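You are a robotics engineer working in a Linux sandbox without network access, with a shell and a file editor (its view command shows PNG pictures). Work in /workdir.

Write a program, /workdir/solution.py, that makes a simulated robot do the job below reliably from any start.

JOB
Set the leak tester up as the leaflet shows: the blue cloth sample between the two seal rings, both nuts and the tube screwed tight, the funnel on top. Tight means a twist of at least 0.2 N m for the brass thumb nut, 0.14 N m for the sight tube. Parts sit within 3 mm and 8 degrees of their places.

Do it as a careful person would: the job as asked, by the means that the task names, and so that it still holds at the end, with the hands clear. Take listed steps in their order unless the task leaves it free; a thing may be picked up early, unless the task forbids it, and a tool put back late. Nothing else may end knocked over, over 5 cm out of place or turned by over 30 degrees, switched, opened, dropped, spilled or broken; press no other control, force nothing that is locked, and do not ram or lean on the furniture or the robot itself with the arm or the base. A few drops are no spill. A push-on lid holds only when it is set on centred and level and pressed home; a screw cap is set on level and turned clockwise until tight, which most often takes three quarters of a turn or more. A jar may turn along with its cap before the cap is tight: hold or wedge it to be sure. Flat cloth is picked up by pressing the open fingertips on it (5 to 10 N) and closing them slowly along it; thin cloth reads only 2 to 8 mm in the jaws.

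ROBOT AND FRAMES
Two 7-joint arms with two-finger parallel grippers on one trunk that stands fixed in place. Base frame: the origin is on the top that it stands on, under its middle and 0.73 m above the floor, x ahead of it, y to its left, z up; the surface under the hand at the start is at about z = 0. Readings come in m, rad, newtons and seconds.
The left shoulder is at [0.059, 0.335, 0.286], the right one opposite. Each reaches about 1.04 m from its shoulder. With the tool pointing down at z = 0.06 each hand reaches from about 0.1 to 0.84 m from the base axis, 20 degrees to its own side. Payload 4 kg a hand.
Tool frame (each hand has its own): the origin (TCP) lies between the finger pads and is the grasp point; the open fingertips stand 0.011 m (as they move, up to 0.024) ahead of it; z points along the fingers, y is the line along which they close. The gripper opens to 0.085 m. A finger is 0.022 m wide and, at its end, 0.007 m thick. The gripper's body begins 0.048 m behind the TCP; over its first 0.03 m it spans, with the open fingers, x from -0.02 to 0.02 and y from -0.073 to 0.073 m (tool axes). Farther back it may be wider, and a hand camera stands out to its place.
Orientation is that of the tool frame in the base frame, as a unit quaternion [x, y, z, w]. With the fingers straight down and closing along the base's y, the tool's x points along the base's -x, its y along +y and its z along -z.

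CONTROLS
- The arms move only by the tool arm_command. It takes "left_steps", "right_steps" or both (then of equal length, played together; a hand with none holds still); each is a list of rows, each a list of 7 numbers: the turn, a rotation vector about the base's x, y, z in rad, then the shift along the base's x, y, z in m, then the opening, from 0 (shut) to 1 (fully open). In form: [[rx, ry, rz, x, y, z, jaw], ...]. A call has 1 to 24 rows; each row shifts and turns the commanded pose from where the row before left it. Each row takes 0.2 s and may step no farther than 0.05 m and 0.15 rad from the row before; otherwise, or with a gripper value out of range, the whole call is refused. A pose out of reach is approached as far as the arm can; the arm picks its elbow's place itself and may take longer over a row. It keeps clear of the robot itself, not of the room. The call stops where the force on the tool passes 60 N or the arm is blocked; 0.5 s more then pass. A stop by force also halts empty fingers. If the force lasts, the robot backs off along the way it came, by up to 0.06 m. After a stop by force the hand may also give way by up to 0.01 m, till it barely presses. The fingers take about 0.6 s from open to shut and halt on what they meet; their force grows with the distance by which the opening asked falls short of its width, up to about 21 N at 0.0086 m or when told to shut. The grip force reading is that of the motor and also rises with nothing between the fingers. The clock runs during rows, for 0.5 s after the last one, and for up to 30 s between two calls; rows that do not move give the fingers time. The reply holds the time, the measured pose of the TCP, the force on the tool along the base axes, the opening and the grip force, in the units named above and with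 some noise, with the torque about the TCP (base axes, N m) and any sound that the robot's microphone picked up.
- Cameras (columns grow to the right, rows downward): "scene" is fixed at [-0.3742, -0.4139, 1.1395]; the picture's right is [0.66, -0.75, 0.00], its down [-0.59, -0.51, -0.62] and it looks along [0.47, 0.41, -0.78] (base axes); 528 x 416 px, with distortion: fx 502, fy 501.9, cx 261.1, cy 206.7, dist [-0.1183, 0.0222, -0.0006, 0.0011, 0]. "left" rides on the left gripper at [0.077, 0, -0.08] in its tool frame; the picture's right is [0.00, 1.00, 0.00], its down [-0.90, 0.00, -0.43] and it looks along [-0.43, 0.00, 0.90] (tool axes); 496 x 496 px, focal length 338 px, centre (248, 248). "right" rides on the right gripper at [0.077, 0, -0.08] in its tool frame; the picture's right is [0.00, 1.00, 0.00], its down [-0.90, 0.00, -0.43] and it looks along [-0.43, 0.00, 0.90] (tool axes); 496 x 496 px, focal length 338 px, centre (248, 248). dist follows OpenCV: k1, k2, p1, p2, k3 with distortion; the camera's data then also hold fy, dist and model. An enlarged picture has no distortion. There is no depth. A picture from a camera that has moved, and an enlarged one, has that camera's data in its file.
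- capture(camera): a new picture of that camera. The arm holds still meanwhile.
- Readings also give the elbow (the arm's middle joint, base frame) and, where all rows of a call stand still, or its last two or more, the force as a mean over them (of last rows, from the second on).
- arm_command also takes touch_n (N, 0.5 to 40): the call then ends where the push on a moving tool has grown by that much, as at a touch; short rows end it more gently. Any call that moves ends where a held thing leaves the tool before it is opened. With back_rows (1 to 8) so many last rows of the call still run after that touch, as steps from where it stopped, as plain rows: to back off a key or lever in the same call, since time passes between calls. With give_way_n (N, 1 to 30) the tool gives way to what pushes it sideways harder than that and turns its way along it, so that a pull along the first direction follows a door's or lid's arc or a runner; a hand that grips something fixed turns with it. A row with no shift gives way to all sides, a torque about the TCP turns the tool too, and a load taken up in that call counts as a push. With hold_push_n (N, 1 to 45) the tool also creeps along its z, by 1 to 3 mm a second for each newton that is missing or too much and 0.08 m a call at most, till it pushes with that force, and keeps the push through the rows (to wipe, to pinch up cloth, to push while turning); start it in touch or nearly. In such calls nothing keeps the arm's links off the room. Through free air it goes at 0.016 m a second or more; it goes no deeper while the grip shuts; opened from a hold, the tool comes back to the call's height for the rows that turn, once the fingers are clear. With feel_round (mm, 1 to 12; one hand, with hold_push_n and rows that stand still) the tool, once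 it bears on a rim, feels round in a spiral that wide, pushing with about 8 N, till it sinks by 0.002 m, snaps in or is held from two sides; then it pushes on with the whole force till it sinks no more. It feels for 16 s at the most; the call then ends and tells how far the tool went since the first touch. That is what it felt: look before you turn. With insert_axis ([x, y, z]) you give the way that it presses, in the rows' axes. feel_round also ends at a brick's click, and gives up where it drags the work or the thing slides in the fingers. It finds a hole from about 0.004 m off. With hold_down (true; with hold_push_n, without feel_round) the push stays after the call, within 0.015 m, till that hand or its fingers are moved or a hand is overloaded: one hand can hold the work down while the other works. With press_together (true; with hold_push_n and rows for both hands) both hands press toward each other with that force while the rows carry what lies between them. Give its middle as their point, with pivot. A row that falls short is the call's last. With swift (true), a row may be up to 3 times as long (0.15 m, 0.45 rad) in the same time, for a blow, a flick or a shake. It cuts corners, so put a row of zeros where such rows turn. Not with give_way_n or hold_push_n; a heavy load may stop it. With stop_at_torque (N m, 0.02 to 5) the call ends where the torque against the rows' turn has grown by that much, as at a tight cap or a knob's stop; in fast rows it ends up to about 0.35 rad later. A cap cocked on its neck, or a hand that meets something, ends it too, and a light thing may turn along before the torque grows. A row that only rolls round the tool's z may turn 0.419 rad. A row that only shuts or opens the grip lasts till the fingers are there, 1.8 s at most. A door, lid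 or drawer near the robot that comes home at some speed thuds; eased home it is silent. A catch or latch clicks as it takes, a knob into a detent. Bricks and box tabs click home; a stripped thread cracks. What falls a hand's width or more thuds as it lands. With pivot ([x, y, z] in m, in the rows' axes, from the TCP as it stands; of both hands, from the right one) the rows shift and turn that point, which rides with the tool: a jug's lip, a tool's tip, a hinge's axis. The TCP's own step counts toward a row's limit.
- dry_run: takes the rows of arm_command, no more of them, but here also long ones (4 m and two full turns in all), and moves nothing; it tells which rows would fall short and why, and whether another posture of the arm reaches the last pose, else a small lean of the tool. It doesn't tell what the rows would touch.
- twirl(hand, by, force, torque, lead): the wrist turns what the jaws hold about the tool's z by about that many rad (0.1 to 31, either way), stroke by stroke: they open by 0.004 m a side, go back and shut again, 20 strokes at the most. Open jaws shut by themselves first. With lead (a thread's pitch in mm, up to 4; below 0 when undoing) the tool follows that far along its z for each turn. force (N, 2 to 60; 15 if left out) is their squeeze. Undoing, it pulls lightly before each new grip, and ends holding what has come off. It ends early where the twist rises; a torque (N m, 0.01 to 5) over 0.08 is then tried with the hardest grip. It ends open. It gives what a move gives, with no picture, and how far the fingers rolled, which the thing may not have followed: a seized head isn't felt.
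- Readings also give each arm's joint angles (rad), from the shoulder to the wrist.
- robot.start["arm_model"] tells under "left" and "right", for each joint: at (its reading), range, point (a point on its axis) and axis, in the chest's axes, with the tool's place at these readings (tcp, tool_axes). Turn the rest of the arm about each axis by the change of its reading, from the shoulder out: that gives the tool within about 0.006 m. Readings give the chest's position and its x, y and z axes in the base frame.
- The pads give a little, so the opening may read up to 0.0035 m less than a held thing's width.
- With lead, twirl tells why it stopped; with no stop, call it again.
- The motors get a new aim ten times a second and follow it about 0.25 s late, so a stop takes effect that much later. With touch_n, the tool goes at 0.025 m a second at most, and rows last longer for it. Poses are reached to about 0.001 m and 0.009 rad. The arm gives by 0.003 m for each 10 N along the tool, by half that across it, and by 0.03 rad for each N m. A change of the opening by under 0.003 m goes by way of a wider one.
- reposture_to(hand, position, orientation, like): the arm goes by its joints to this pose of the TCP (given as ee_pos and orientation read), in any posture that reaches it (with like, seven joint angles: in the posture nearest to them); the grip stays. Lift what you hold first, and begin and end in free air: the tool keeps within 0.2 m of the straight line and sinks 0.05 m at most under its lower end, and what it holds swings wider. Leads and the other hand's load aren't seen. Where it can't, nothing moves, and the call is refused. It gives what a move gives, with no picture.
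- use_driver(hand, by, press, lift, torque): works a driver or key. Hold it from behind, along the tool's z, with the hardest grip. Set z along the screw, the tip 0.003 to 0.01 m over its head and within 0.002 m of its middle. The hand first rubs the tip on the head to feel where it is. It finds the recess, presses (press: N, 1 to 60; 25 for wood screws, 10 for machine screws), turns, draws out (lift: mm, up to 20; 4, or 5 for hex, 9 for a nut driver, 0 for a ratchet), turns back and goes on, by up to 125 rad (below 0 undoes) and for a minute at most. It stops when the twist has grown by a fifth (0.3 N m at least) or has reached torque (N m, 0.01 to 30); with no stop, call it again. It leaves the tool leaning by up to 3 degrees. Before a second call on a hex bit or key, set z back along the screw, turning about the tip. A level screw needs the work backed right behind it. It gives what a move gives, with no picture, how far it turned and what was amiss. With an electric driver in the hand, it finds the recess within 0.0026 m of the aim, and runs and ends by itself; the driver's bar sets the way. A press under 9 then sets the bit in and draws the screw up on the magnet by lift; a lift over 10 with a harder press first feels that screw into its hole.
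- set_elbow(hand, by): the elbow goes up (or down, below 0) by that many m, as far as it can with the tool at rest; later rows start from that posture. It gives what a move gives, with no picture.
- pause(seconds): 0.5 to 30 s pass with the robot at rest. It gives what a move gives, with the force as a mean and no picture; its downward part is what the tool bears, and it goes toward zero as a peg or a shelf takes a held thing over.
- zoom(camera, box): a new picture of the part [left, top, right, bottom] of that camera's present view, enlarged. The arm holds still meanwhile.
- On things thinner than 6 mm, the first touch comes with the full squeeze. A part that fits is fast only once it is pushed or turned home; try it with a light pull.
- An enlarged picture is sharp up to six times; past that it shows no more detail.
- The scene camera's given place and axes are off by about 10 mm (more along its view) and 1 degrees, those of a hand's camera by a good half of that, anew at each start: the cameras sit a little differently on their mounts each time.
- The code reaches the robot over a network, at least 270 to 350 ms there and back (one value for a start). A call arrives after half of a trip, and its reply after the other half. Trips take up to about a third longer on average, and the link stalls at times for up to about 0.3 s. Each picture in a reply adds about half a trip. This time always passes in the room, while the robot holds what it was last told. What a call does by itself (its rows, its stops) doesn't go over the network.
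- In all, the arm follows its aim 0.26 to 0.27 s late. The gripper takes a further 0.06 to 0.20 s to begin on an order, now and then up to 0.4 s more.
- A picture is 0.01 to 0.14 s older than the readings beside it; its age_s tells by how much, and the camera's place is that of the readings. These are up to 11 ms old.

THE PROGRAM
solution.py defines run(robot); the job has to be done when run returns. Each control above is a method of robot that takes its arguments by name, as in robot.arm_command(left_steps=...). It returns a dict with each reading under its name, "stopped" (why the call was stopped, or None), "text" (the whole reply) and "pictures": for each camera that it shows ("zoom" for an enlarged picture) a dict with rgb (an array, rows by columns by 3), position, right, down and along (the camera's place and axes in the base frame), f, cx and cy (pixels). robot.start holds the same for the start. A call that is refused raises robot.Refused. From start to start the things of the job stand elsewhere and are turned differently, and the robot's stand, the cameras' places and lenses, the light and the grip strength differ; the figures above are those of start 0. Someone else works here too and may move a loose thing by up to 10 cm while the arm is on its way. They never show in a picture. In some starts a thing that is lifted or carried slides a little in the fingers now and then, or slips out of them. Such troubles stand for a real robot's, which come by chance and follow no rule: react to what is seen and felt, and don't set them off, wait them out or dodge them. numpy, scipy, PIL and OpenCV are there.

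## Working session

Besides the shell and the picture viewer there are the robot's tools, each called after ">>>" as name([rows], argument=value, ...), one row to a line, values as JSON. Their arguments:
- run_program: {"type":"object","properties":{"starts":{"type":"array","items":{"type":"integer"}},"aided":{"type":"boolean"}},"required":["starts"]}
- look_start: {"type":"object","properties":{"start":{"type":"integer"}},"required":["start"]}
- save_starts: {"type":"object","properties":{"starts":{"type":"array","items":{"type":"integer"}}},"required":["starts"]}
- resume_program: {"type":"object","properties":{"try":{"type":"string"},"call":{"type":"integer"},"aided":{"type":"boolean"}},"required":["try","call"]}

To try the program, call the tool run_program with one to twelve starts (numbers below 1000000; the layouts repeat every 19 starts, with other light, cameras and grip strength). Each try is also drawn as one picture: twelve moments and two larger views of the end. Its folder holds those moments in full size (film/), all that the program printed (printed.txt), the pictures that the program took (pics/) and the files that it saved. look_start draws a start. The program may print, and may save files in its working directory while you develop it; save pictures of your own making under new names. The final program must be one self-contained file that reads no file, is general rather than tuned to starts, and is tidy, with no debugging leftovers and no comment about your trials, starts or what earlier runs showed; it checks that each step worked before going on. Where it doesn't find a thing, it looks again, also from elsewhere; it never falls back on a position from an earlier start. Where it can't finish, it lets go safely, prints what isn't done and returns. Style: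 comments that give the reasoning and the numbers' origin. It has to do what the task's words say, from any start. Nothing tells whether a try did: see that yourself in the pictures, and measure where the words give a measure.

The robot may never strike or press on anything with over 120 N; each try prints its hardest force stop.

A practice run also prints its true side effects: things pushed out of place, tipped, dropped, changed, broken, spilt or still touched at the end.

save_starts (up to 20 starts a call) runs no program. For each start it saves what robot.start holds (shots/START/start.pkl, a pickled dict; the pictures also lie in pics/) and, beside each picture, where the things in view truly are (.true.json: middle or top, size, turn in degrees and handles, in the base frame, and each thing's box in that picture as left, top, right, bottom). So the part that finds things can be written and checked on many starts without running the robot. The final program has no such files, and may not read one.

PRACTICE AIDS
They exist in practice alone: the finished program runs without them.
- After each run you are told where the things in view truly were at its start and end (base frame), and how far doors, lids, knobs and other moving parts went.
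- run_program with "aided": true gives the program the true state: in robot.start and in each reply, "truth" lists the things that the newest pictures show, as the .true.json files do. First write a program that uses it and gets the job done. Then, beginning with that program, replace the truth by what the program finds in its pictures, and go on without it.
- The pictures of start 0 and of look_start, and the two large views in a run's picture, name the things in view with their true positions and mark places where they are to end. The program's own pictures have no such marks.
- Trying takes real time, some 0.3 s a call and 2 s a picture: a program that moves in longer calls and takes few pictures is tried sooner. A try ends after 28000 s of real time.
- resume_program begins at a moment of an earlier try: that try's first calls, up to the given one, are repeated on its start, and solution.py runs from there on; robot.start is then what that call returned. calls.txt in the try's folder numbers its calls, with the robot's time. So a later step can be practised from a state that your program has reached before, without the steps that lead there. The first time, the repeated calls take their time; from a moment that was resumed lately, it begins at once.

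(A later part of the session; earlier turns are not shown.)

```bash
cd /workdir && cat src/c_vision.py src/d_find.py
```

```text
# ---------------------------------------------------------------- fitting shapes to pictures

CAMERA = Pose((0.077, 0, -0.08), turn(Y * -math.asin(0.43)) @ turn(Z * math.pi / 2))    # in the tool's frame


class View:
    """A hand camera's picture, placed by the tool's reading so that what it shows is in the frame the hand
    moves in. mount (the camera's error, shift and turn) is shared with the arm: earlier pictures gain
    from a later calibration."""

    def __init__(self, picture, tool, gap, mount):
        self.rgb, self.mount = picture['rgb'], mount
        self.image = cv2.GaussianBlur(self.rgb.astype(np.float32), (0, 0), 0.8)
        self.given = tool * CAMERA
        self.hand = fingers_shape(round(gap / MM)), tool
        self.f = picture['f']
        self.centre = np.array([picture['cx'], picture['cy']]) - 0.5
        self.size = np.array(self.rgb.shape[1::-1])

    def camera(self, change=0.0):
        mount = self.mount + change
        return self.given * Pose(mount[:3], turn(mount[3:]))

    def project(self, P, camera=None):
        c = (camera or self.camera()).local(P)
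        return c[..., :2] / np.maximum(c[..., 2:], MM) * self.f + self.centre

    def ground(self, pixels, z):
        """Where the pixels' rays meet the height z."""
        camera = self.camera()
        rays = np.insert((pixels - self.centre) / self.f, 2, 1, axis=-1) @ camera.R.T
        return camera.p + rays * (z - camera.p[2]) / np.minimum(rays[..., 2:], -0.01)

    def pixel(self, point):
        """A pixel's width at that point."""
        return length(self.camera().p - point) / self.f

    def shows(self, P, others=()):
        """Which points are in the picture and hidden neither by the hand nor by the other (shape, pose)."""
        pixels, eye = self.project(P), self.camera().p
        seen = ((pixels > 3) & (pixels < self.size - 4)).all(1)
        for shape, pose in (self.hand, *others):
            seen[seen] = ~shape.hides(pose.local(P[seen]), pose.local(eye))
        return seen

    def uncovered(self, bodies):
        """1 where the picture shows neither the hand nor one of the bodies."""
        mask, camera, (hand, tool) = np.ones(self.size[::-1], np.float32), self.camera(), self.hand
        for P in [*tool(hand.corners).reshape(-1, 8, 3), *(pose(shape.skin) for shape, pose in bodies)]:
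            P = P[camera.local(P)[:, 2] > 2 * MM]
            if len(P):
                cv2.fillConvexPoly(mask, cv2.convexHull(self.project(P).clip(-9999, 9999).astype(np.int32)), 0)
        return cv2.erode(mask, np.ones((5, 5)), borderValue=0)

    def grain(self):
        """The usual gradient, which is the camera's noise since most of a picture is smooth."""
        xx, yy, _ = gradient_products(self.image)
        return max(0.3, math.sqrt(np.median(xx + yy)))

    def field(self):
        return edge_field(self.image, self.grain)

    def tints(self):
        """Per pixel, as logarithms: its green against the table's, its red and its blue against its green."""
        red, green, blue = cv2.split(np.log(self.image + 5))
        return np.dstack([green - np.median(green[self.uncovered([]) > 0]), red - green, blue - green])


def gradient_products(image):
    gx, gy = (cv2.Sobel(image, cv2.CV_32F, *d, scale=0.125) for d in ((1, 0), (0, 1)))
    return [cv2.transform(product, np.ones((1, 3))) for product in (gx * gx, gy * gy, gx * gy)]


def edge_field(image, grain):
    """Edge directions as vectors of the doubled angle: 1 long on a clear edge of any colour, 0 on grain."""
    xx, yy, xy = gradient_products(image)
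    energy = xx + yy + (4 * grain) ** 2
    return cv2.merge([(xx - yy) / energy, 2 * xy / energy])


def doubled(normals):
    return np.stack([normals[..., 0] ** 2 - normals[..., 1] ** 2, 2 * normals[..., 0] * normals[..., 1]], -1)


def sample(image, pixels, border=cv2.BORDER_REPLICATE):
    pixels = pixels.astype(np.float32)
    return cv2.remap(image, pixels[..., 0], pixels[..., 1], cv2.INTER_LINEAR, borderMode=border)


def outline(view, bodies, pose, others=(), spacing=6):
    """The visible edge points of bodies [(shape, pose in the frame)] with that frame at pose:
    in the frame, in the picture, and the edges' normals there."""
    eye, placed = view.camera().p, [(shape, pose * at) for shape, at in bodies]
    points, directions = [], []
    for i, (shape, at) in enumerate(placed):
        P, T = shape.edges(at.local(eye), spacing * view.pixel(at(shape.middle)))
        seen = view.shows(at(P), [*placed[:i], *placed[i + 1:], *others])
        points.append(at(P[seen]))
        directions.append(T[seen] @ at.R.T)
    P, T = np.vstack(points), np.vstack(directions)
    pixels = view.project(P)
    return pose.local(P), pixels, unit(view.project(P + 0.1 * MM * T) - pixels)[:, ::-1] * (-1, 1)


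def search(views, bodies, guesses, span, step, others=()):
    """Slides each guess over the table by up to span; returns the best score (0 to 1) and its pose."""
    line = np.arange(-int(span / step), int(span / step) + 1) * step
    shifts = np.array([(x, y, 0) for x in line for y in line])
    best = -1.0, guesses[0]
    for guess in guesses:
        total, count = np.zeros(len(shifts)), 0
        for view in views:
            P, _, normals = outline(view, bodies, guess, others, spacing=4)
            pick = np.linspace(0, len(P) - 1, min(len(P), 200)).astype(int)
            if len(pick):
                found = sample(view.field, view.project(guess(P[pick]) + shifts[:, None]), cv2.BORDER_CONSTANT)
                total += np.einsum('spk,pk->s', found, doubled(normals[pick]))
                count += len(pick)
        score = total.max() / (count + 10)      # a handful of points proves nothing
        if score > best[0]:
            best = score, guess.moved(shifts[total.argmax()])
    return best


def nearest_edges(view, pixels, normals, reach):
    """For each point: how many pixels along its normal the likeliest edge lies, and whether there is one."""
    steps = np.arange(-math.ceil(reach) - 2, math.ceil(reach) + 3)
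    lines = pixels[:, None] + normals[:, None] * steps[:, None]
    colours = sum(sample(view.image, lines + k * normals[:, None, ::-1] * (-1, 1)) for k in (-2, 0, 2)) / 3
    slope = np.linalg.norm(colours[:, 2:] - colours[:, :-2], axis=2) / 2
    before, here, after, steps = slope[:, :-2], slope[:, 1:-1], slope[:, 2:], steps[2:-2]
    peak = (here >= before) & (here > after) & (here > 2 * view.grain)
    at = np.arange(len(pixels)), (peak * np.sqrt(here) * np.exp(-(steps / reach) ** 2)).argmax(1)
    between = 0.5 * (before - after)[at] / np.minimum((before - 2 * here + after)[at], -1e-6)
    return steps[at[1]] + between * peak[at], peak[at]


def freedoms(shifts=(), turns=()):
    """Ways in which a fit may move a pose: directions whose lengths tell how far is plausible."""
    return np.array([np.r_[s, 0, 0, 0] for s in shifts] + [np.r_[0, 0, 0, t] for t in turns])


SLIDE = freedoms([X * 0.02, Y * 0.02])
SLIDE_AND_TURN = freedoms([X * 0.02, Y * 0.02], [Z * 0.2])
COARSE, FINE = (3, 2, 1.5, 1), (2, 1.2, 0.7, 0.5)
MOUNT_ERROR = np.array([5 * MM] * 3 + [0.01] * 3)   # as given for the hand cameras


def refine(views, bodies, start, free, others=(), reaches=FINE, calibrate=False):
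    """Fits the pose to the nearest edges, looking less far (mm) in each round; with calibrate also
    the camera's mount. Returns the pose and the share of the outline that lies on edges."""
    n = len(free)
    x = np.zeros(n + 6 * calibrate)

    def pose_at(x):
        change = x[:n] @ free
        return start.moved(change[:3], change[3:])

    def pixels_at(x, view, P):
        return view.project(pose_at(x)(P), view.camera(x[n:] * MOUNT_ERROR if calibrate else 0.0))

    outlines = [(view, *outline(view, bodies, start, others)) for view in views]
    outlines = [(view, P, normals, view.pixel(start(P.mean(0))) / MM) for view, P, _, normals in outlines if len(P) > 8]
    if not outlines:
        return start, 0.0
    for reach in reaches:
        slopes, errors, found, widths = [], [], [], []
        for view, P, normals, mm in outlines:
            pixels = pixels_at(x, view, P)
            offset, there = nearest_edges(view, pixels, normals, max(reach / mm, 1.5))
            slopes.append(np.column_stack([((pixels_at(x + d, view, P) - pixels) * normals).sum(1) * 1e3 * mm
                                           for d in np.eye(len(x)) * 1e-3]))
            errors.append(offset * mm)
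            found.append(there)
            widths.append(np.full(len(P), max(reach / 3, mm / 2)))
        J, error, found, width = np.vstack(slopes), *map(np.concatenate, (errors, found, widths))
        step = np.zeros(len(x))
        for _ in range(6):
            # Neighbouring points err together: a picture counts as 30 independent measurements.
            weight = found / (width ** 2 + (error - J @ step) ** 2) * 30 * len(outlines) / len(error)
            step = np.linalg.solve((J.T * weight) @ J + np.eye(len(x)), (J.T * weight) @ error - x)
        x += step
    if calibrate:
        views[0].mount += x[n:] * MOUNT_ERROR
    return pose_at(x), float(np.mean(found & (abs(error - J @ step) < 2 * width)))


# ---------------------------------------------------------------- finding things

class Thing:
    def __init__(self, name, pose):
        self.name, self.shape, self.pose = name, SHAPES[name], pose
        self.fitted = False     # whether it is on the tester by now

    @property
    def middle(self):
        return self.pose(self.shape.middle)

    def overlap(self, others):
        """The largest share by which it and one of the others fill the same space."""
        return max(a.shape.holds(a.pose.local(b.pose(b.shape.filling))).mean()
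                   for other in others for a, b in ((self, other), (other, self)))


class Bench:
    """What is known to stand on the table."""

    def __init__(self, columns):
        self.things = [Thing('column', level(*p[:2])) for p in columns]

    def all(self, name):
        return [t for t in self.things if t.name == name]

    def one(self, name):
        return next(iter(self.all(name)), None)

    def others(self, *without):
        return [t for t in self.things if t not in without]

    def bodies(self, *without):
        return [(t.shape, t.pose) for t in self.others(*without)]

    def tester(self):
        return [t for t in self.things if t.fitted or t.name == 'base']

    def front(self):
        """The frame on the table at the leaflet's front edge; y points to the wall."""
        leaflet = self.one('leaflet')
        return leaflet and Pose(leaflet.pose.p, leaflet.pose.R @ SHEET.T)

    def floors(self, thing, anywhere=False):
        """The heights at which a thing can rest where it is, or anywhere."""
        if thing.fitted:
            return [thing.pose.p[2]]
        heights = {0.0}
        for other in self.things if thing.name in GRIPS else ():
            beyond = abs(other.pose.local(thing.middle)[:2]) - other.shape.high[:2]
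            if other is not thing and (anywhere or beyond.max() < 0.01):
                heights |= {round(other.pose.p[2] + z * MM, 3) for z in TOPS.get(other.name, ())}
        return sorted(heights)


class Chart:
    """The edges in some pictures, laid on level planes and averaged: on each plane only what lies at its
    height coincides. What the bodies hide is left out."""
    CELL = 3 * MM
    CORNER = np.array([-0.12, -0.6, 0.0])
    CELLS = 320, 480    # along x and y: all that the hands can reach
    BORDER = 80

    def __init__(self, views, bodies):
        self.sources = [(view, view.uncovered(bodies)) for view in views]
        self.layer = functools.cache(self.layer)

    def layer(self, index):
        """How well each cell at that height matches an edge (percent), for eight directions of the edge."""
        fine = self.CELL / 2
        total = np.zeros((2 * self.CELLS[1], 2 * self.CELLS[0], 3), np.float32)
        for view, mask in self.sources:
            corners = view.ground(view.size * np.array([(0, 0), (0, 1), (1, 0), (1, 1)]), index * self.CELL)
            corners = np.clip((corners - self.CORNER)[:, :2] / fine, 0, total.shape[1::-1]).astype(int)
            (i, j), (w, h) = corners.min(0), np.ptp(corners, axis=0)
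            if min(w, h) < 2:
                continue
            camera, (cx, cy) = view.camera(), view.centre
            plane = np.c_[X * fine, Y * fine, self.CORNER + np.array([i - 0.5, j - 0.5, 2 * index]) * fine - camera.p]
            warp = np.array([[view.f, 0, cx], [0, view.f, cy], [0, 0, 1]]) @ camera.R.T @ plane
            image, seen = (cv2.warpPerspective(source, warp, (w, h), flags=cv2.INTER_LINEAR | cv2.WARP_INVERSE_MAP,
                                               borderMode=cv2.BORDER_REPLICATE) for source in (view.image, mask))
            total[j:j + h, i:i + w] += cv2.merge([*(part * seen for part in cv2.split(edge_field(image, view.grain))), seen])
        a, b, count = cv2.split(total)
        a, b = (100 * part / (count + 0.3) for part in (a, b))
        matches = (-a * math.cos(k * math.pi / 4) - b * math.sin(k * math.pi / 4) for k in range(8))
        return [np.pad(cv2.dilate(match, np.ones((2, 2)))[1::2, 1::2].astype(np.int16), self.BORDER) for match in matches]

    def peaks(self, shape, rest, yaws, count):
        """The likeliest poses of a shape that rests so, each with its match."""
        size, (w, h) = shape.size, self.CELLS
        P, T = shape.edges(rest.local(Z * 0.4), max(min(size / 20, 8 * MM), 2.5 * MM))
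        P, T = rest(P), T @ rest.R.T
        P, T = (a[(abs(T[:, 2]) < 0.9) & (P[:, 2] < (0.16 if size < 0.3 else 0.08))] for a in (P, T))
        best, best_yaw = np.zeros((2, h, w), np.int16)
        for n, yaw in enumerate(yaws):
            score = np.zeros_like(best)
            cells = np.round(P @ turn(Z * yaw).T / self.CELL + (self.BORDER, self.BORDER, 0)).astype(int)
            directions = np.round((np.arctan2(T[:, 1], T[:, 0]) + yaw) * 8 / math.pi).astype(int) % 8
            for (i, j, k), direction in zip(cells.tolist(), directions):
                score += self.layer(k)[direction][j:j + h, i:i + w]
            best_yaw[score > best] = n
            best = np.maximum(best, score)
        found = []
        for _ in range(count):
            _, score, _, (i, j) = cv2.minMaxLoc(best)
            found.append((score / len(P) / 100, level(*self.CORNER + np.array([i, j, 0]) * self.CELL, yaws[best_yaw[j, i]]) * rest))
            cv2.circle(best, (i, j), int(min(size / 3, 0.05) / self.CELL), 0, -1)
        return found


def resting(name, tilt, floor=0.0):
    """The thing tipped by that angle, with its middle over the origin and its lowest point on the floor."""
    if name == 'leaflet':
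        return Pose(R=SHEET)
    shape, R = SHAPES[name], turn(Y * tilt)
    sunk = (shape.skin @ R[2]).min() if tilt else 0.0
    return Pose(Z * (floor - sunk) - R @ shape.middle * (1, 1, 0), R)


def standing(pose, z):
    """The same pose, set upright at that height."""
    return Pose((*pose.p[:2], z), swing(pose.axis, Z) @ pose.R)


def is_round(thing):
    """Whether it looks the same when turned on the table."""
    return not len(thing.shape.boxes) and abs(thing.pose.axis[2]) > 0.9


def at_rest(bench, thing, pose):
    """The nearest pose in which the thing rests on something level."""
    tilt = min(np.radians(LOOKS[thing.name].tilts), key=lambda tilt: abs(math.cos(tilt) - pose.axis[2]))
    R = swing(pose.axis, heading(bearing(pose.axis)) * math.sin(tilt) + Z * math.cos(tilt)) @ pose.R
    x, y, _ = pose(thing.shape.middle) - R @ thing.shape.middle
    poses = [Pose((x, y, resting(thing.name, tilt, floor).p[2]), R) for floor in bench.floors(thing)]
    return min(poses, key=lambda p: abs(p.p[2] - pose.p[2]) + 0.4 * Thing(thing.name, p).overlap(bench.others(thing)))


def locate(bench, thing, views, span):
    """Measures a thing that is within span of its known pose. Returns the pose and how well it matches."""
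    body, others = [(thing.shape, Pose())], bench.bodies(thing)

    def fitted(start, free, *rounds):
        for reaches in rounds:
            start, _ = refine(views, body, start, free, others, reaches)
        if not len(thing.shape.boxes):      # nothing shows how a round thing is spun
            start = Pose(start.p, swing(thing.pose.axis, start.axis) @ thing.pose.R)
        return start, search(views, body, [start], 0, 1, others)[0]

    turns = [0.0] if is_round(thing) else np.arange(-3, 4) * span / 3 / thing.shape.size
    about = Pose(thing.middle)
    guesses = [about * level(0, 0, 0, a) * about.inverse() * thing.pose for a in turns]
    _, pose = search(views, body, guesses, span, span / 12, others)
    if thing.name not in GRIPS:
        return fitted(pose, SLIDE_AND_TURN, (5, 3, 2, 1.5))
    free = fitted(pose, freedoms([X * 0.01, Y * 0.01, Z * 0.004], [X * 0.1, Y * 0.1, Z * 0.1]), COARSE, FINE)
    flat = fitted(at_rest(bench, thing, free[0]), SLIDE_AND_TURN, COARSE, FINE)
    return free if free[1] > flat[1] + 0.06 else flat   # it may lean on something, but must show that clearly


def showing(bench, thing, views):
    """The four pictures that show most of a thing, each with the points of it that it shows."""
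    P, others = thing.pose(thing.shape.filling), bench.bodies(thing)
    shown = [(view, P[view.shows(P, others)]) for view in views]
    return sorted(((view, Q) for view, Q in shown if len(Q) > len(P) / 2),
                  key=lambda entry: entry[0].pixel(thing.middle) / len(entry[1]))[:4]


def likeness(bench, thing, views):
    """How well the pictures bear out a thing near its pose (1: as usual). Sets the pose to the one measured."""
    shown = showing(bench, thing, views)
    tints = [np.median(sample(view.tints, view.project(Q)[None])[0], 0) for view, Q in shown]
    if sum((abs(tint - LOOKS[thing.name].tint) < TINT_RANGE).all() for tint in tints) < max(len(shown) / 2, 1):
        return 0.0
    if thing.name in GRIPS:
        thing.pose, match = locate(bench, thing, [view for view, _ in shown], 6 * MM)
        match *= 1 if len(shown) > 1 else 0.85
    else:   # large things are plain in one picture, and are sought before the cameras agree
        thing.pose, match = max((locate(bench, thing, [view], 0.015) for view, _ in shown[:2]), key=lambda way: way[1])
    return match / LOOKS[thing.name].match


def find(bench, chart, name, count):
    """Adds to the bench up to so many more things of that name, as far as the chart's pictures show them."""
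    def best(least):
        chosen = []
        for match, thing in sorted(found, key=lambda entry: -entry[0]):
            if match > least and thing.overlap(bench.things + chosen) < 0.12:
                chosen.append(thing)
        return chosen[:count]

    found = []
    views = [view for view, _ in chart.sources]
    for tilt, floor in itertools.product(np.radians(LOOKS[name].tilts), bench.floors(Thing(name, Pose()), anywhere=True)):
        model = Thing(name, resting(name, tilt, floor))
        yaws = np.arange(0, math.pi * (1 if name in SAME_BOTH_WAYS else 2), 0.014 / min(model.shape.size, 0.35))
        for match, pose in chart.peaks(model.shape, model.pose, [0.0] if is_round(model) else yaws, 5):
            thing = Thing(name, pose)
            if match > 0.35 and floor in bench.floors(thing) and thing.overlap(bench.things) < 0.12:
                found.append((likeness(bench, thing, views) * (0.9 if tilt else 1), thing))
                thing.dev = found[-1][0], match  # DEV
        if len(best(0.9)) == count:     # beyond doubt: the rarer ways to rest needn't be tried
            break
    bench.dev = found  # DEV
    bench.things += best(0.73)


def calibrate(bench, views):
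    """Finds how one hand's camera sits on its mount from its pictures of the base; returns how well they fit.

    First the base is sought in each picture alone, since the errors are larger than its edges are apart.
    """
    base = bench.one('base')
    body, others, centre = [(base.shape, Pose())], bench.bodies(base), base.pose(Z * 0.015)
    slopes, errors = [np.eye(8)], [np.zeros(8)]
    for view in views:
        match, seen = search([view], body, [base.pose * level(0, 0, 0, a) for a in (-0.03, 0, 0.03)], 0.02, 1.5 * MM, others)
        if match > 0.3:     # unknown: the base's x and y, and the mount; each picture tells to about 2 mm
            pixels = np.array([view.project(centre + x[:2] @ SLIDE[:, :3], view.camera(x[2:] * MOUNT_ERROR))
                               for x in np.eye(9, 8)]) * view.pixel(centre) / (2 * MM)
            slopes.append((pixels[:8] - pixels[8]).T)
            errors.append(view.project(seen(Z * 0.015)) * view.pixel(centre) / (2 * MM) - pixels[8])
    x = np.linalg.lstsq(np.vstack(slopes), np.concatenate(errors), rcond=None)[0]
    views[0].mount += x[2:] * MOUNT_ERROR
    pose = base.pose.moved(x[:2] @ SLIDE[:, :3])
    for reaches in ((5, 3.5, 2.5, 2), FINE, FINE[1:]):
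        pose, fit = refine(views, body, pose, SLIDE_AND_TURN, others, reaches, calibrate=True)
    base.pose = pose
    return fit
```

```bash
cd /workdir && cat src/e_arm.py src/f_plan.py
```

```text
# ---------------------------------------------------------------- the arms

FULL_GAP = 0.085
EMPTY = 0.008       # no part is as thin as this between the pads
DOWN = np.diag([1.0, -1.0, -1.0])       # tool axes: fingers down, camera toward +x


class Trouble(Exception):
    """A step did not go as planned."""


def tool_axes(camera_side, lean=0.0):
    """Fingers down with the camera toward that bearing; lean tips the fingers that way too."""
    return turn(Z * camera_side) @ turn(Y * -lean) @ DOWN


class Arm:
    def __init__(self, robot, side):
        self.robot, self.side = robot, side
        start, model = robot.start, robot.start['arm_model'][side]
        joints = Pose(start['chest position'], np.transpose(start['chest axes']))([*model['point'], model['tcp']])
        self.shoulder = joints[1]
        self.upper_arm, self.forearm, self.hand = (length(joints[i + 2] - joints[i]) for i in (1, 3, 5))
        self.roll_sense = np.sign(np.dot(model['axis'][6], model['tool_axes'][2]))
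        # The wrist's distance from the shoulder, with the elbow 0.1 rad short of its limit or bent by 0.35 rad.
        self.nearest, self.farthest = (length(self.upper_arm * X + self.forearm * heading(bend))
                                       for bend in (model['range'][3][1] - 0.1, 0.35))
        self.outward = np.sign(self.shoulder[1])
        self.mount = np.zeros(6)
        self.jaw = 1.0
        self.parked = False
        self.failures = []
        self.read(start)

    def read(self, reply):
        def reading(name):
            return reply[f'{self.side}_{name}']

        self.pose = Pose(reading('ee_pos'), Rotation.from_quat(reading('orientation')).as_matrix())
        self.gap, self.joints, self.elbow = reading('finger_gap'), reading('joint angles'), np.array(reading('elbow'))
        self.force, self.moment = np.array(reading('contact_force')), np.array(reading('moment'))
        self.stopped, self.text = reply['stopped'], reply['text']

    # -- kinematics, for the posture with the elbow up

    def wrist(self, pose):
        return pose.p - self.hand * pose.axis - self.shoulder

    def twist(self, pose):
        """About the last joint's angle: 0 with the camera facing away from the shoulder."""
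        return wrap(bearing(self.wrist(pose)) - bearing(swing(pose.axis, -Z) @ pose.R[:, 0]))

    def strain(self, pose):
        """How awkward a pose is: about 0 to 1, infinite where the joints won't allow it."""
        wrist = self.wrist(pose)
        span, twist = length(wrist), abs(self.twist(pose))
        if not self.nearest < span < self.farthest or twist > 2.55:
            return math.inf
        out = wrist / span
        along = (self.upper_arm ** 2 - self.forearm ** 2 + span ** 2) / (2 * span)
        elbow = out * along + unit(Z - out * out[2]) * math.sqrt(self.upper_arm ** 2 - along ** 2)
        if math.acos(min(1, unit(wrist - elbow) @ pose.axis)) > 1.9:   # the wrist bends by 2.04 at most
            return math.inf
        sideways = pose.axis @ unit(np.cross(Z, wrist))
        margin = min(span - self.nearest, self.farthest - span)
        return (twist / 2.55) ** 4 + 0.1 * twist + abs(sideways) + max(0, 0.5 - margin / 0.05)

    def misgivings(self, pose):
        """Counts against poses like those at which something went wrong, so that the next try differs."""
        return sum(0.8 for bad in self.failures
                   if length((bad.p - pose.p)[:2]) < 0.02 and length(turn_of(bad.R @ pose.R.T)) < 0.4)

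    def posed(self, azimuth, radius, height, twist=0.0, pointing=-Z):
        """The pose with the wrist at that azimuth and radius from the shoulder and the TCP at that height."""
        p = self.shoulder + heading(azimuth) * radius + self.hand * pointing
        return Pose((p[0], p[1], height), swing(-Z, pointing) @ tool_axes(azimuth - twist))

    def route(self, start, goal, height, pull_in):
        """Poses from start to goal: up to height, round the shoulder as the joints would go, and down.

        The wrist stays within its reach, and the hand never turns through its last joint's stop.
        """
        def coordinates(pose):
            wrist = self.wrist(pose)
            azimuth = wrap(bearing(wrist))
            return np.r_[azimuth, length(wrist[:2]), pose.p[2], self.twist(pose), turn(Z * -azimuth) @ pose.axis]

        def pose_at(c):
            pointing = turn(Z * c[0]) @ unit(c[4:])
            rise = c[2] - self.hand * pointing[2] - self.shoulder[2]
            least, most = (math.sqrt(max(span ** 2 - rise ** 2, 0.01)) for span in (self.nearest, self.farthest))
            return self.posed(c[0], min(max(c[1], least), most), c[2], c[3], pointing)

        a, b = coordinates(start), coordinates(goal)
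        if start is self.pose:
            a[3] += 2 * math.pi * round((self.joints[6] * self.roll_sense - a[3]) / (2 * math.pi))
        high_a, high_b = a.copy(), b.copy()
        high_a[2], high_b[2] = max(a[2], height), max(b[2], height)
        middle = (high_a + high_b) / 2
        middle[1] -= pull_in
        poses = [start]
        for c, d in itertools.pairwise((a, high_a, middle, high_b, b)):
            one, other = pose_at(c), pose_at(d)
            n = math.ceil(max(length(other.p - one.p) / 0.03, abs(d[0] - c[0]) * c[1] / 0.03,
                              (abs(d[0] - c[0] - d[3] + c[3]) + length(d[4:] - c[4:])) / 0.12) - 1e-6)
            poses += [pose_at(c + (d - c) * (i + 1) / n) for i in range(n)]
            if n and d is not middle:
                poses.append(poses[-1])     # the arm lags by a row: let it finish a leg before the next
        return poses + [goal]

    def rows(self, poses, jaw=None):
        jaw = self.jaw if jaw is None else jaw
        return [[*map(float, turn_of(b.R @ a.R.T)), *map(float, b.p - a.p), jaw] for a, b in itertools.pairwise(poses)]

    def can_follow(self, poses):
        """Asks the robot, which also knows its own body and the other arm."""
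        some = [poses[i] for i in np.unique(np.linspace(0, len(poses) - 1, 25).round().astype(int))]
        try:
            text = self.robot.dry_run(**{f'{self.side}_steps': self.rows(some)})['text']
            if 'every row is in reach' not in text: dev('DRY', self.side, text[:200])  # DEV
            return 'every row is in reach' in text
        except self.robot.Refused:
            return False

    # -- moves

    def play(self, rows, **options):
        for i in range(0, len(rows), 24):
            self.read(self.robot.arm_command(**{f'{self.side}_steps': rows[i:i + 24]}, **options))
            if self.stopped: dev('STOP', self.stopped[:100])  # DEV
            if self.jaw == 0 and (self.gap < EMPTY or 'left the tool' in (self.stopped or '')):
                raise Trouble('the fingers are empty')
            if self.stopped:
                break

    def still(self, count):
        return [[0.0] * 6 + [self.jaw]] * count

    def follow(self, poses, rest=2, **options):
        fine = [poses[0]]
        for pose in poses[1:]:
            last = fine[-1]
            shift, rotation = pose.p - last.p, turn_of(pose.R @ last.R.T)
            n = max(1, math.ceil(length(shift) / 0.045), math.ceil(length(rotation) / 0.14))
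            fine += [last.moved(shift * (i + 1) / n, rotation * (i + 1) / n) for i in range(n)]
        self.play(self.rows(fine) + self.still(rest), **options)

    def straight(self, goal, step=0.02, rest=1, **options):
        shift, rotation = goal.p - self.pose.p, turn_of(goal.R @ self.pose.R.T)
        n = max(1, math.ceil(length(shift) / step))
        self.follow([self.pose.moved(shift * i / n, rotation * i / n) for i in range(n + 1)], rest, **options)

    def settle(self, goal, across, up, tries=8):
        """Each move ends up to a millimetre off, but the readings tell by how much: correct till it is close."""
        force = self.force
        for _ in range(tries):
            shift, rotation = goal.p - self.pose.p, turn_of(goal.R @ self.pose.R.T)
            if length(rotation) < 0.007:
                rotation *= 0
                if length(shift[:2]) < across and abs(shift[2]) < up:
                    return
            self.follow([self.pose, self.pose.moved(0.8 * shift, 0.8 * rotation)], rest=1)
            if length(self.force - force) > 6:      # it bears on something
                return

    def open_to(self, gap):
        self.jaw = min(1.0, max(0.0, gap / FULL_GAP))
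        self.play(self.still(2))

    # -- pictures

    def look(self, point=None, half_width=None):
        """A picture of the whole view, or enlarged about a point."""
        if point is None:
            picture = self.robot.capture(camera=self.side)['pictures'][self.side]
        else:
            whole = self.robot.start['pictures'][self.side]
            size = whole['rgb'].shape[0]
            c = (self.pose * CAMERA * Pose(self.mount[:3], turn(self.mount[3:]))).local(point)
            half = min(max(whole['f'] * half_width / c[2], size / 12), size / 2)     # sharp up to six times
            u, v = np.clip(c[:2] / c[2] * whole['f'] + (whole['cx'], whole['cy']), half, size - half)
            box = [int(round(edge)) for edge in (u - half, v - half, u + half, v + half)]
            picture = self.robot.zoom(camera=self.side, box=box)['pictures']['zoom']
        return self.view(picture)

    def view(self, picture):
        view = View(picture, self.pose, self.gap, self.mount)
        LOG.append(dict(picture=picture, side=self.side, pose=(self.pose.p, self.pose.R), gap=self.gap, mount=self.mount.copy(), tag=TAG[0]))  # DEV
        return view


# ---------------------------------------------------------------- planning

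WIDE = 16 * MM          # the jaws open this much wider than the part to take it ...
NARROW = 8 * MM         # ... and this much on the tester, or where there is no room for more
RISE = 0.055            # the hand comes down from this height, and leaves so
PAD = 11 * MM           # half a finger's width
NO_WAY = math.inf, None
LEANS = np.arange(-30, 31) * 0.1
# Where else a long part can be gripped, from the usual place.
OFF_CENTRE = {'sight tube': (Z * -0.045, Z * -0.085), 'pinned plate': (X * 0.035, X * -0.035),
              'socket plate': (X * 0.035, X * -0.035)}


class Plan(typing.NamedTuple):
    arm: Arm
    pose: Pose          # the part's, among those in which it looks the same
    grip: Pose          # the tool in the part's frame
    play: float
    rest: Pose = None   # how it is to be left on a free spot, unless it is seated at once


def width(name):
    return GRIPS[name][0] * MM


def tilt_of(tool):
    return math.acos(np.clip(-tool.axis[2], -1, 1))


def way_out(tool):
    """Upward, as far as that keeps a part midway between the fingers."""
    return unit(Z - tool.R[:, 1] * tool.R[2, 1])


def grip_on(name, lean=0.0, rests=(), play=WIDE):
    """The tool's pose in the part's frame: it closes along the part's y and leans about that line.

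    It is drawn back till the fingertips clear the floor when the part rests in each of those poses.
    None if that leaves under 3 mm of the part's axis between the pads.
    """
    size, low, high, tips = np.array(GRIPS[name]) * MM
    R, end = tool_axes(0.0, lean), fingertip(size)
    grip = Pose(Z * (tips + PAD) + R[:, 2] * (PAD - end), R)
    if not rests:
        return grip
    corners = [(x, side * y / 2, fingertip(gap)) for x in (-PAD, PAD) for side in (-1, 1)
               for gap, y in ((size, size), (size + play, size + play + 14 * MM))]
    for pose in rests:
        out, floor = way_out(pose * grip), min((SHAPES[name].skin @ pose.R[2]).min(), 0) + pose.p[2]
        grip = grip.moved(out @ pose.R / out[2] * max(0, floor + 0.4 * MM - (pose * grip)(corners)[:, 2].min()))
    x, _, z = grip.local(np.outer(np.arange(low, high, MM), Z)).T
    return grip if ((abs(x) < PAD - MM) & (z < end) & (z > end - 0.035)).sum() >= 3 else None


def spins(name, pose):
    """The poses in which the part looks the same; for a round one, beginning with its y level."""
    if 'plate' in name:
        return [pose, pose * level(0, 0, 0, math.pi)]
    return [pose * level(0, 0, 0, bearing(pose.R[2]) + i * math.pi / 12) for i in range(24)]


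def cheapest(options, further=lambda way: 0):
    """The best of the options (cost, way) once further(way), which is slow to work out, is added."""
    best = NO_WAY
    for cost, way in sorted(options, key=lambda option: option[0]):
        if cost >= best[0]:
            break
        best = min(best, (cost + further(way), way), key=lambda option: option[0])
    return best


class Space:
    """The free space of the bench, with some things left out."""

    def __init__(self, bench, *without):
        self.points = np.vstack([pose(shape.skin) for shape, pose in bench.bodies(*without)])
        self.front = bench.front()

    def clearance(self, tool, gap, load=None, from_above=False):
        """Between the hand, with a load (shape, pose in the tool's frame), and the things or the wall.

        To a hand that comes from above, only what reaches higher than its fingertips matters.
        """
        hand = hand_shape(round(gap / MM))
        corners = tool(hand.corners)
        clear = LEAFLET_DEPTH - self.front.local(corners)[:, 1].max() - 0.01 if self.front else 1.0
        points = self.points[self.points[:, 2] > corners[:, 2].min() - 0.3 * MM] if from_above else self.points
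        for shape, pose in [(hand, tool)] + ([(load[0].crate, tool * load[1])] if load else []):
            local = pose.local(points)
            near = ((local > shape.low - 0.03) & (local < shape.high + 0.03)).all(1)
            clear = min(clear, shape.distance(local[near]))
        return clear

    def tightness(self, tool, gap):
        """What speaks against bringing the open hand down to this pose. The hand's shape is taken
        generously and it comes down by touch, so a graze is dear but not ruled out."""
        hand = hand_shape(round(gap / MM))
        if tool(hand.corners[8 * FINGER_BOXES:])[:, 2].min() < 0.012:    # camera and body, on a leaning hand
            return math.inf
        clear = min(self.clearance(tool.moved(way_out(tool) * h), gap, from_above=True) for h in (0, RISE / 2, RISE))
        return math.inf if clear < -1.5 * MM else 3 * max(0, 1 - clear / (12 * MM)) ** 2 + 8 * (clear < 1.5 * MM)


def effort(arm, tool):
    """What speaks against this pose for the arm."""
    return max(arm.strain(tool), arm.strain(tool.moved(Z * RISE))) + arm.misgivings(tool) + tilt_of(tool) ** 2


class Planner:
    """Chooses how to bring a part to its seat.

    Parts go onto the tester with the fingers straight down. A part that no arm can both take and seat
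    like that (it lies on its side, or too near one shoulder or too far from the other) is first stood
    on a free spot of the table. One that is upside down or hemmed in is laid on a free spot before that.
    """

    def __init__(self, bench, arms, thing, seat):
        self.bench, self.arms, self.thing, self.name = bench, arms, thing, thing.name
        self.space = Space(bench, thing)
        grip = grip_on(self.name)
        self.seatings = {arm: cheapest([(effort(arm, pose * grip), pose) for pose in spins(self.name, seat)],
                                       lambda pose: self.space.tightness(pose * grip, width(self.name) + NARROW))
                         for arm in arms}
        self.takers = [arm for arm in arms if self.seatings[arm][1]]

    def takings(self, at, leans, rest=None, play=WIDE, shifts=(0,)):
        """The ways (cost, plan) to grip the part at that pose, as far as the arms' joints go."""
        for lean in leans:
            usual = grip_on(self.name, lean)
            tilt = tilt_of(rest * usual) if rest else 0.0
            for pose in spins(self.name, at) if tilt < 1.2 else ():
                roll = abs((pose * usual).R[2, 1])
                if roll < 0.6 and tilt_of(pose * usual) < 1.2:
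                    grip = grip_on(self.name, lean, (pose, rest or pose), play)
                    for arm, shift in itertools.product(self.arms, shifts) if grip else ():
                        cost = effort(arm, pose * grip.moved(shift)) + 2 * roll + tilt ** 2 + 0.3 * arm.parked
                        yield cost, Plan(arm, pose, grip.moved(shift), play, rest)

    def tightness(self, plan):
        return self.space.tightness(plan.pose * plan.grip, width(self.name) + plan.play)

    def spots(self):
        """Free places where an arm that can seat the part can take it. Between the things there is table."""
        grid = np.array([(x, y, 0) for x in np.arange(0.1, 0.6, 0.025) for y in np.arange(-0.3, 0.5, 0.025)])
        table = cv2.convexHull(self.space.points[:, :2].astype(np.float32))
        rooms = cKDTree(self.space.points[:, :2]).query(grid[:, :2])[0] - self.thing.shape.high[1]
        base, grip, spots = self.bench.one('base').pose.p, grip_on(self.name), []
        for p, room in zip(grid, rooms):
            if room > 0.025 and cv2.pointPolygonTest(table, p[:2], True) > 0.03:
                cost = min(effort(arm, level(*p, bearing(p - arm.shoulder)) * grip) for arm in self.takers or self.arms)
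                spots.append((cost + 20 * max(0, 0.06 - room) + length(p - base) + length(p - self.thing.pose.p), p))
        return sorted(spots, key=lambda spot: spot[0])[:40]

    def spot_for(self, arm, grip, rest):
        """The best free place to leave the part in that pose of rest: (cost, the part's pose)."""
        def tightness(end):
            gap, load = width(self.name) + WIDE, (self.thing.shape, grip.inverse())
            if self.space.clearance(end * grip, gap, load) < 0.015:
                return math.inf
            if end.axis[2] < 0.9 and cheapest(self.takings(end, LEANS[::2], resting(self.name, 0)), self.tightness)[0] > 4:
                return math.inf     # it could not be stood up from there
            return self.space.tightness(end * grip, gap)

        ends = [(cost, level(*p, i * math.pi / 6) * rest) for cost, p in self.spots for i in range(12)]
        options = sorted(((cost + effort(arm, end * grip), end) for cost, end in ends), key=lambda option: option[0])
        return cheapest(options[:100], tightness)

    def relay(self, rests, *choices):
        """The best way to one of these poses of rest on a free spot."""
        def further(plan):
            cost = self.tightness(plan)
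            return cost if cost == math.inf else cost + self.spot_for(plan.arm, plan.grip, plan.rest)[0]

        options = [option for rest in rests for option in self.takings(self.thing.pose, LEANS, rest, *choices)]
        reachable = sorted((option for option in options if option[0] < math.inf), key=lambda option: option[0])
        free = (option for option in reachable if self.tightness(option[1]) < math.inf)
        return cheapest(itertools.islice(free, 12), further)

    def best(self):
        """(cost, plan). Each further handling of the part counts 2."""
        options = [(cost + self.seatings[plan.arm][0] + (plan.play < WIDE), plan) for play in (WIDE, NARROW)
                   for cost, plan in self.takings(self.thing.pose, [0.0], None, play)]
        best = cheapest(options, self.tightness)
        upright = [resting(self.name, 0)] if self.thing.pose.axis[2] > -0.5 else []
        lying = [pose for tilt in LOOKS[self.name].tilts[1:2] if self.thing.pose.axis[2] < 0.8
                 for pose in spins(self.name, resting(self.name, math.radians(tilt)))[::12]]
        shifts = 0, *OFF_CENTRE.get(self.name, ())
        for more, rests, *choices in ((2, upright), (4, upright, NARROW, shifts), (6, lying, NARROW, shifts)):
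            if best[0] > more + 1 and self.takers:
                cost, plan = self.relay(rests, *choices)
                best = cheapest([best, (cost + more, plan)])
        return best
```

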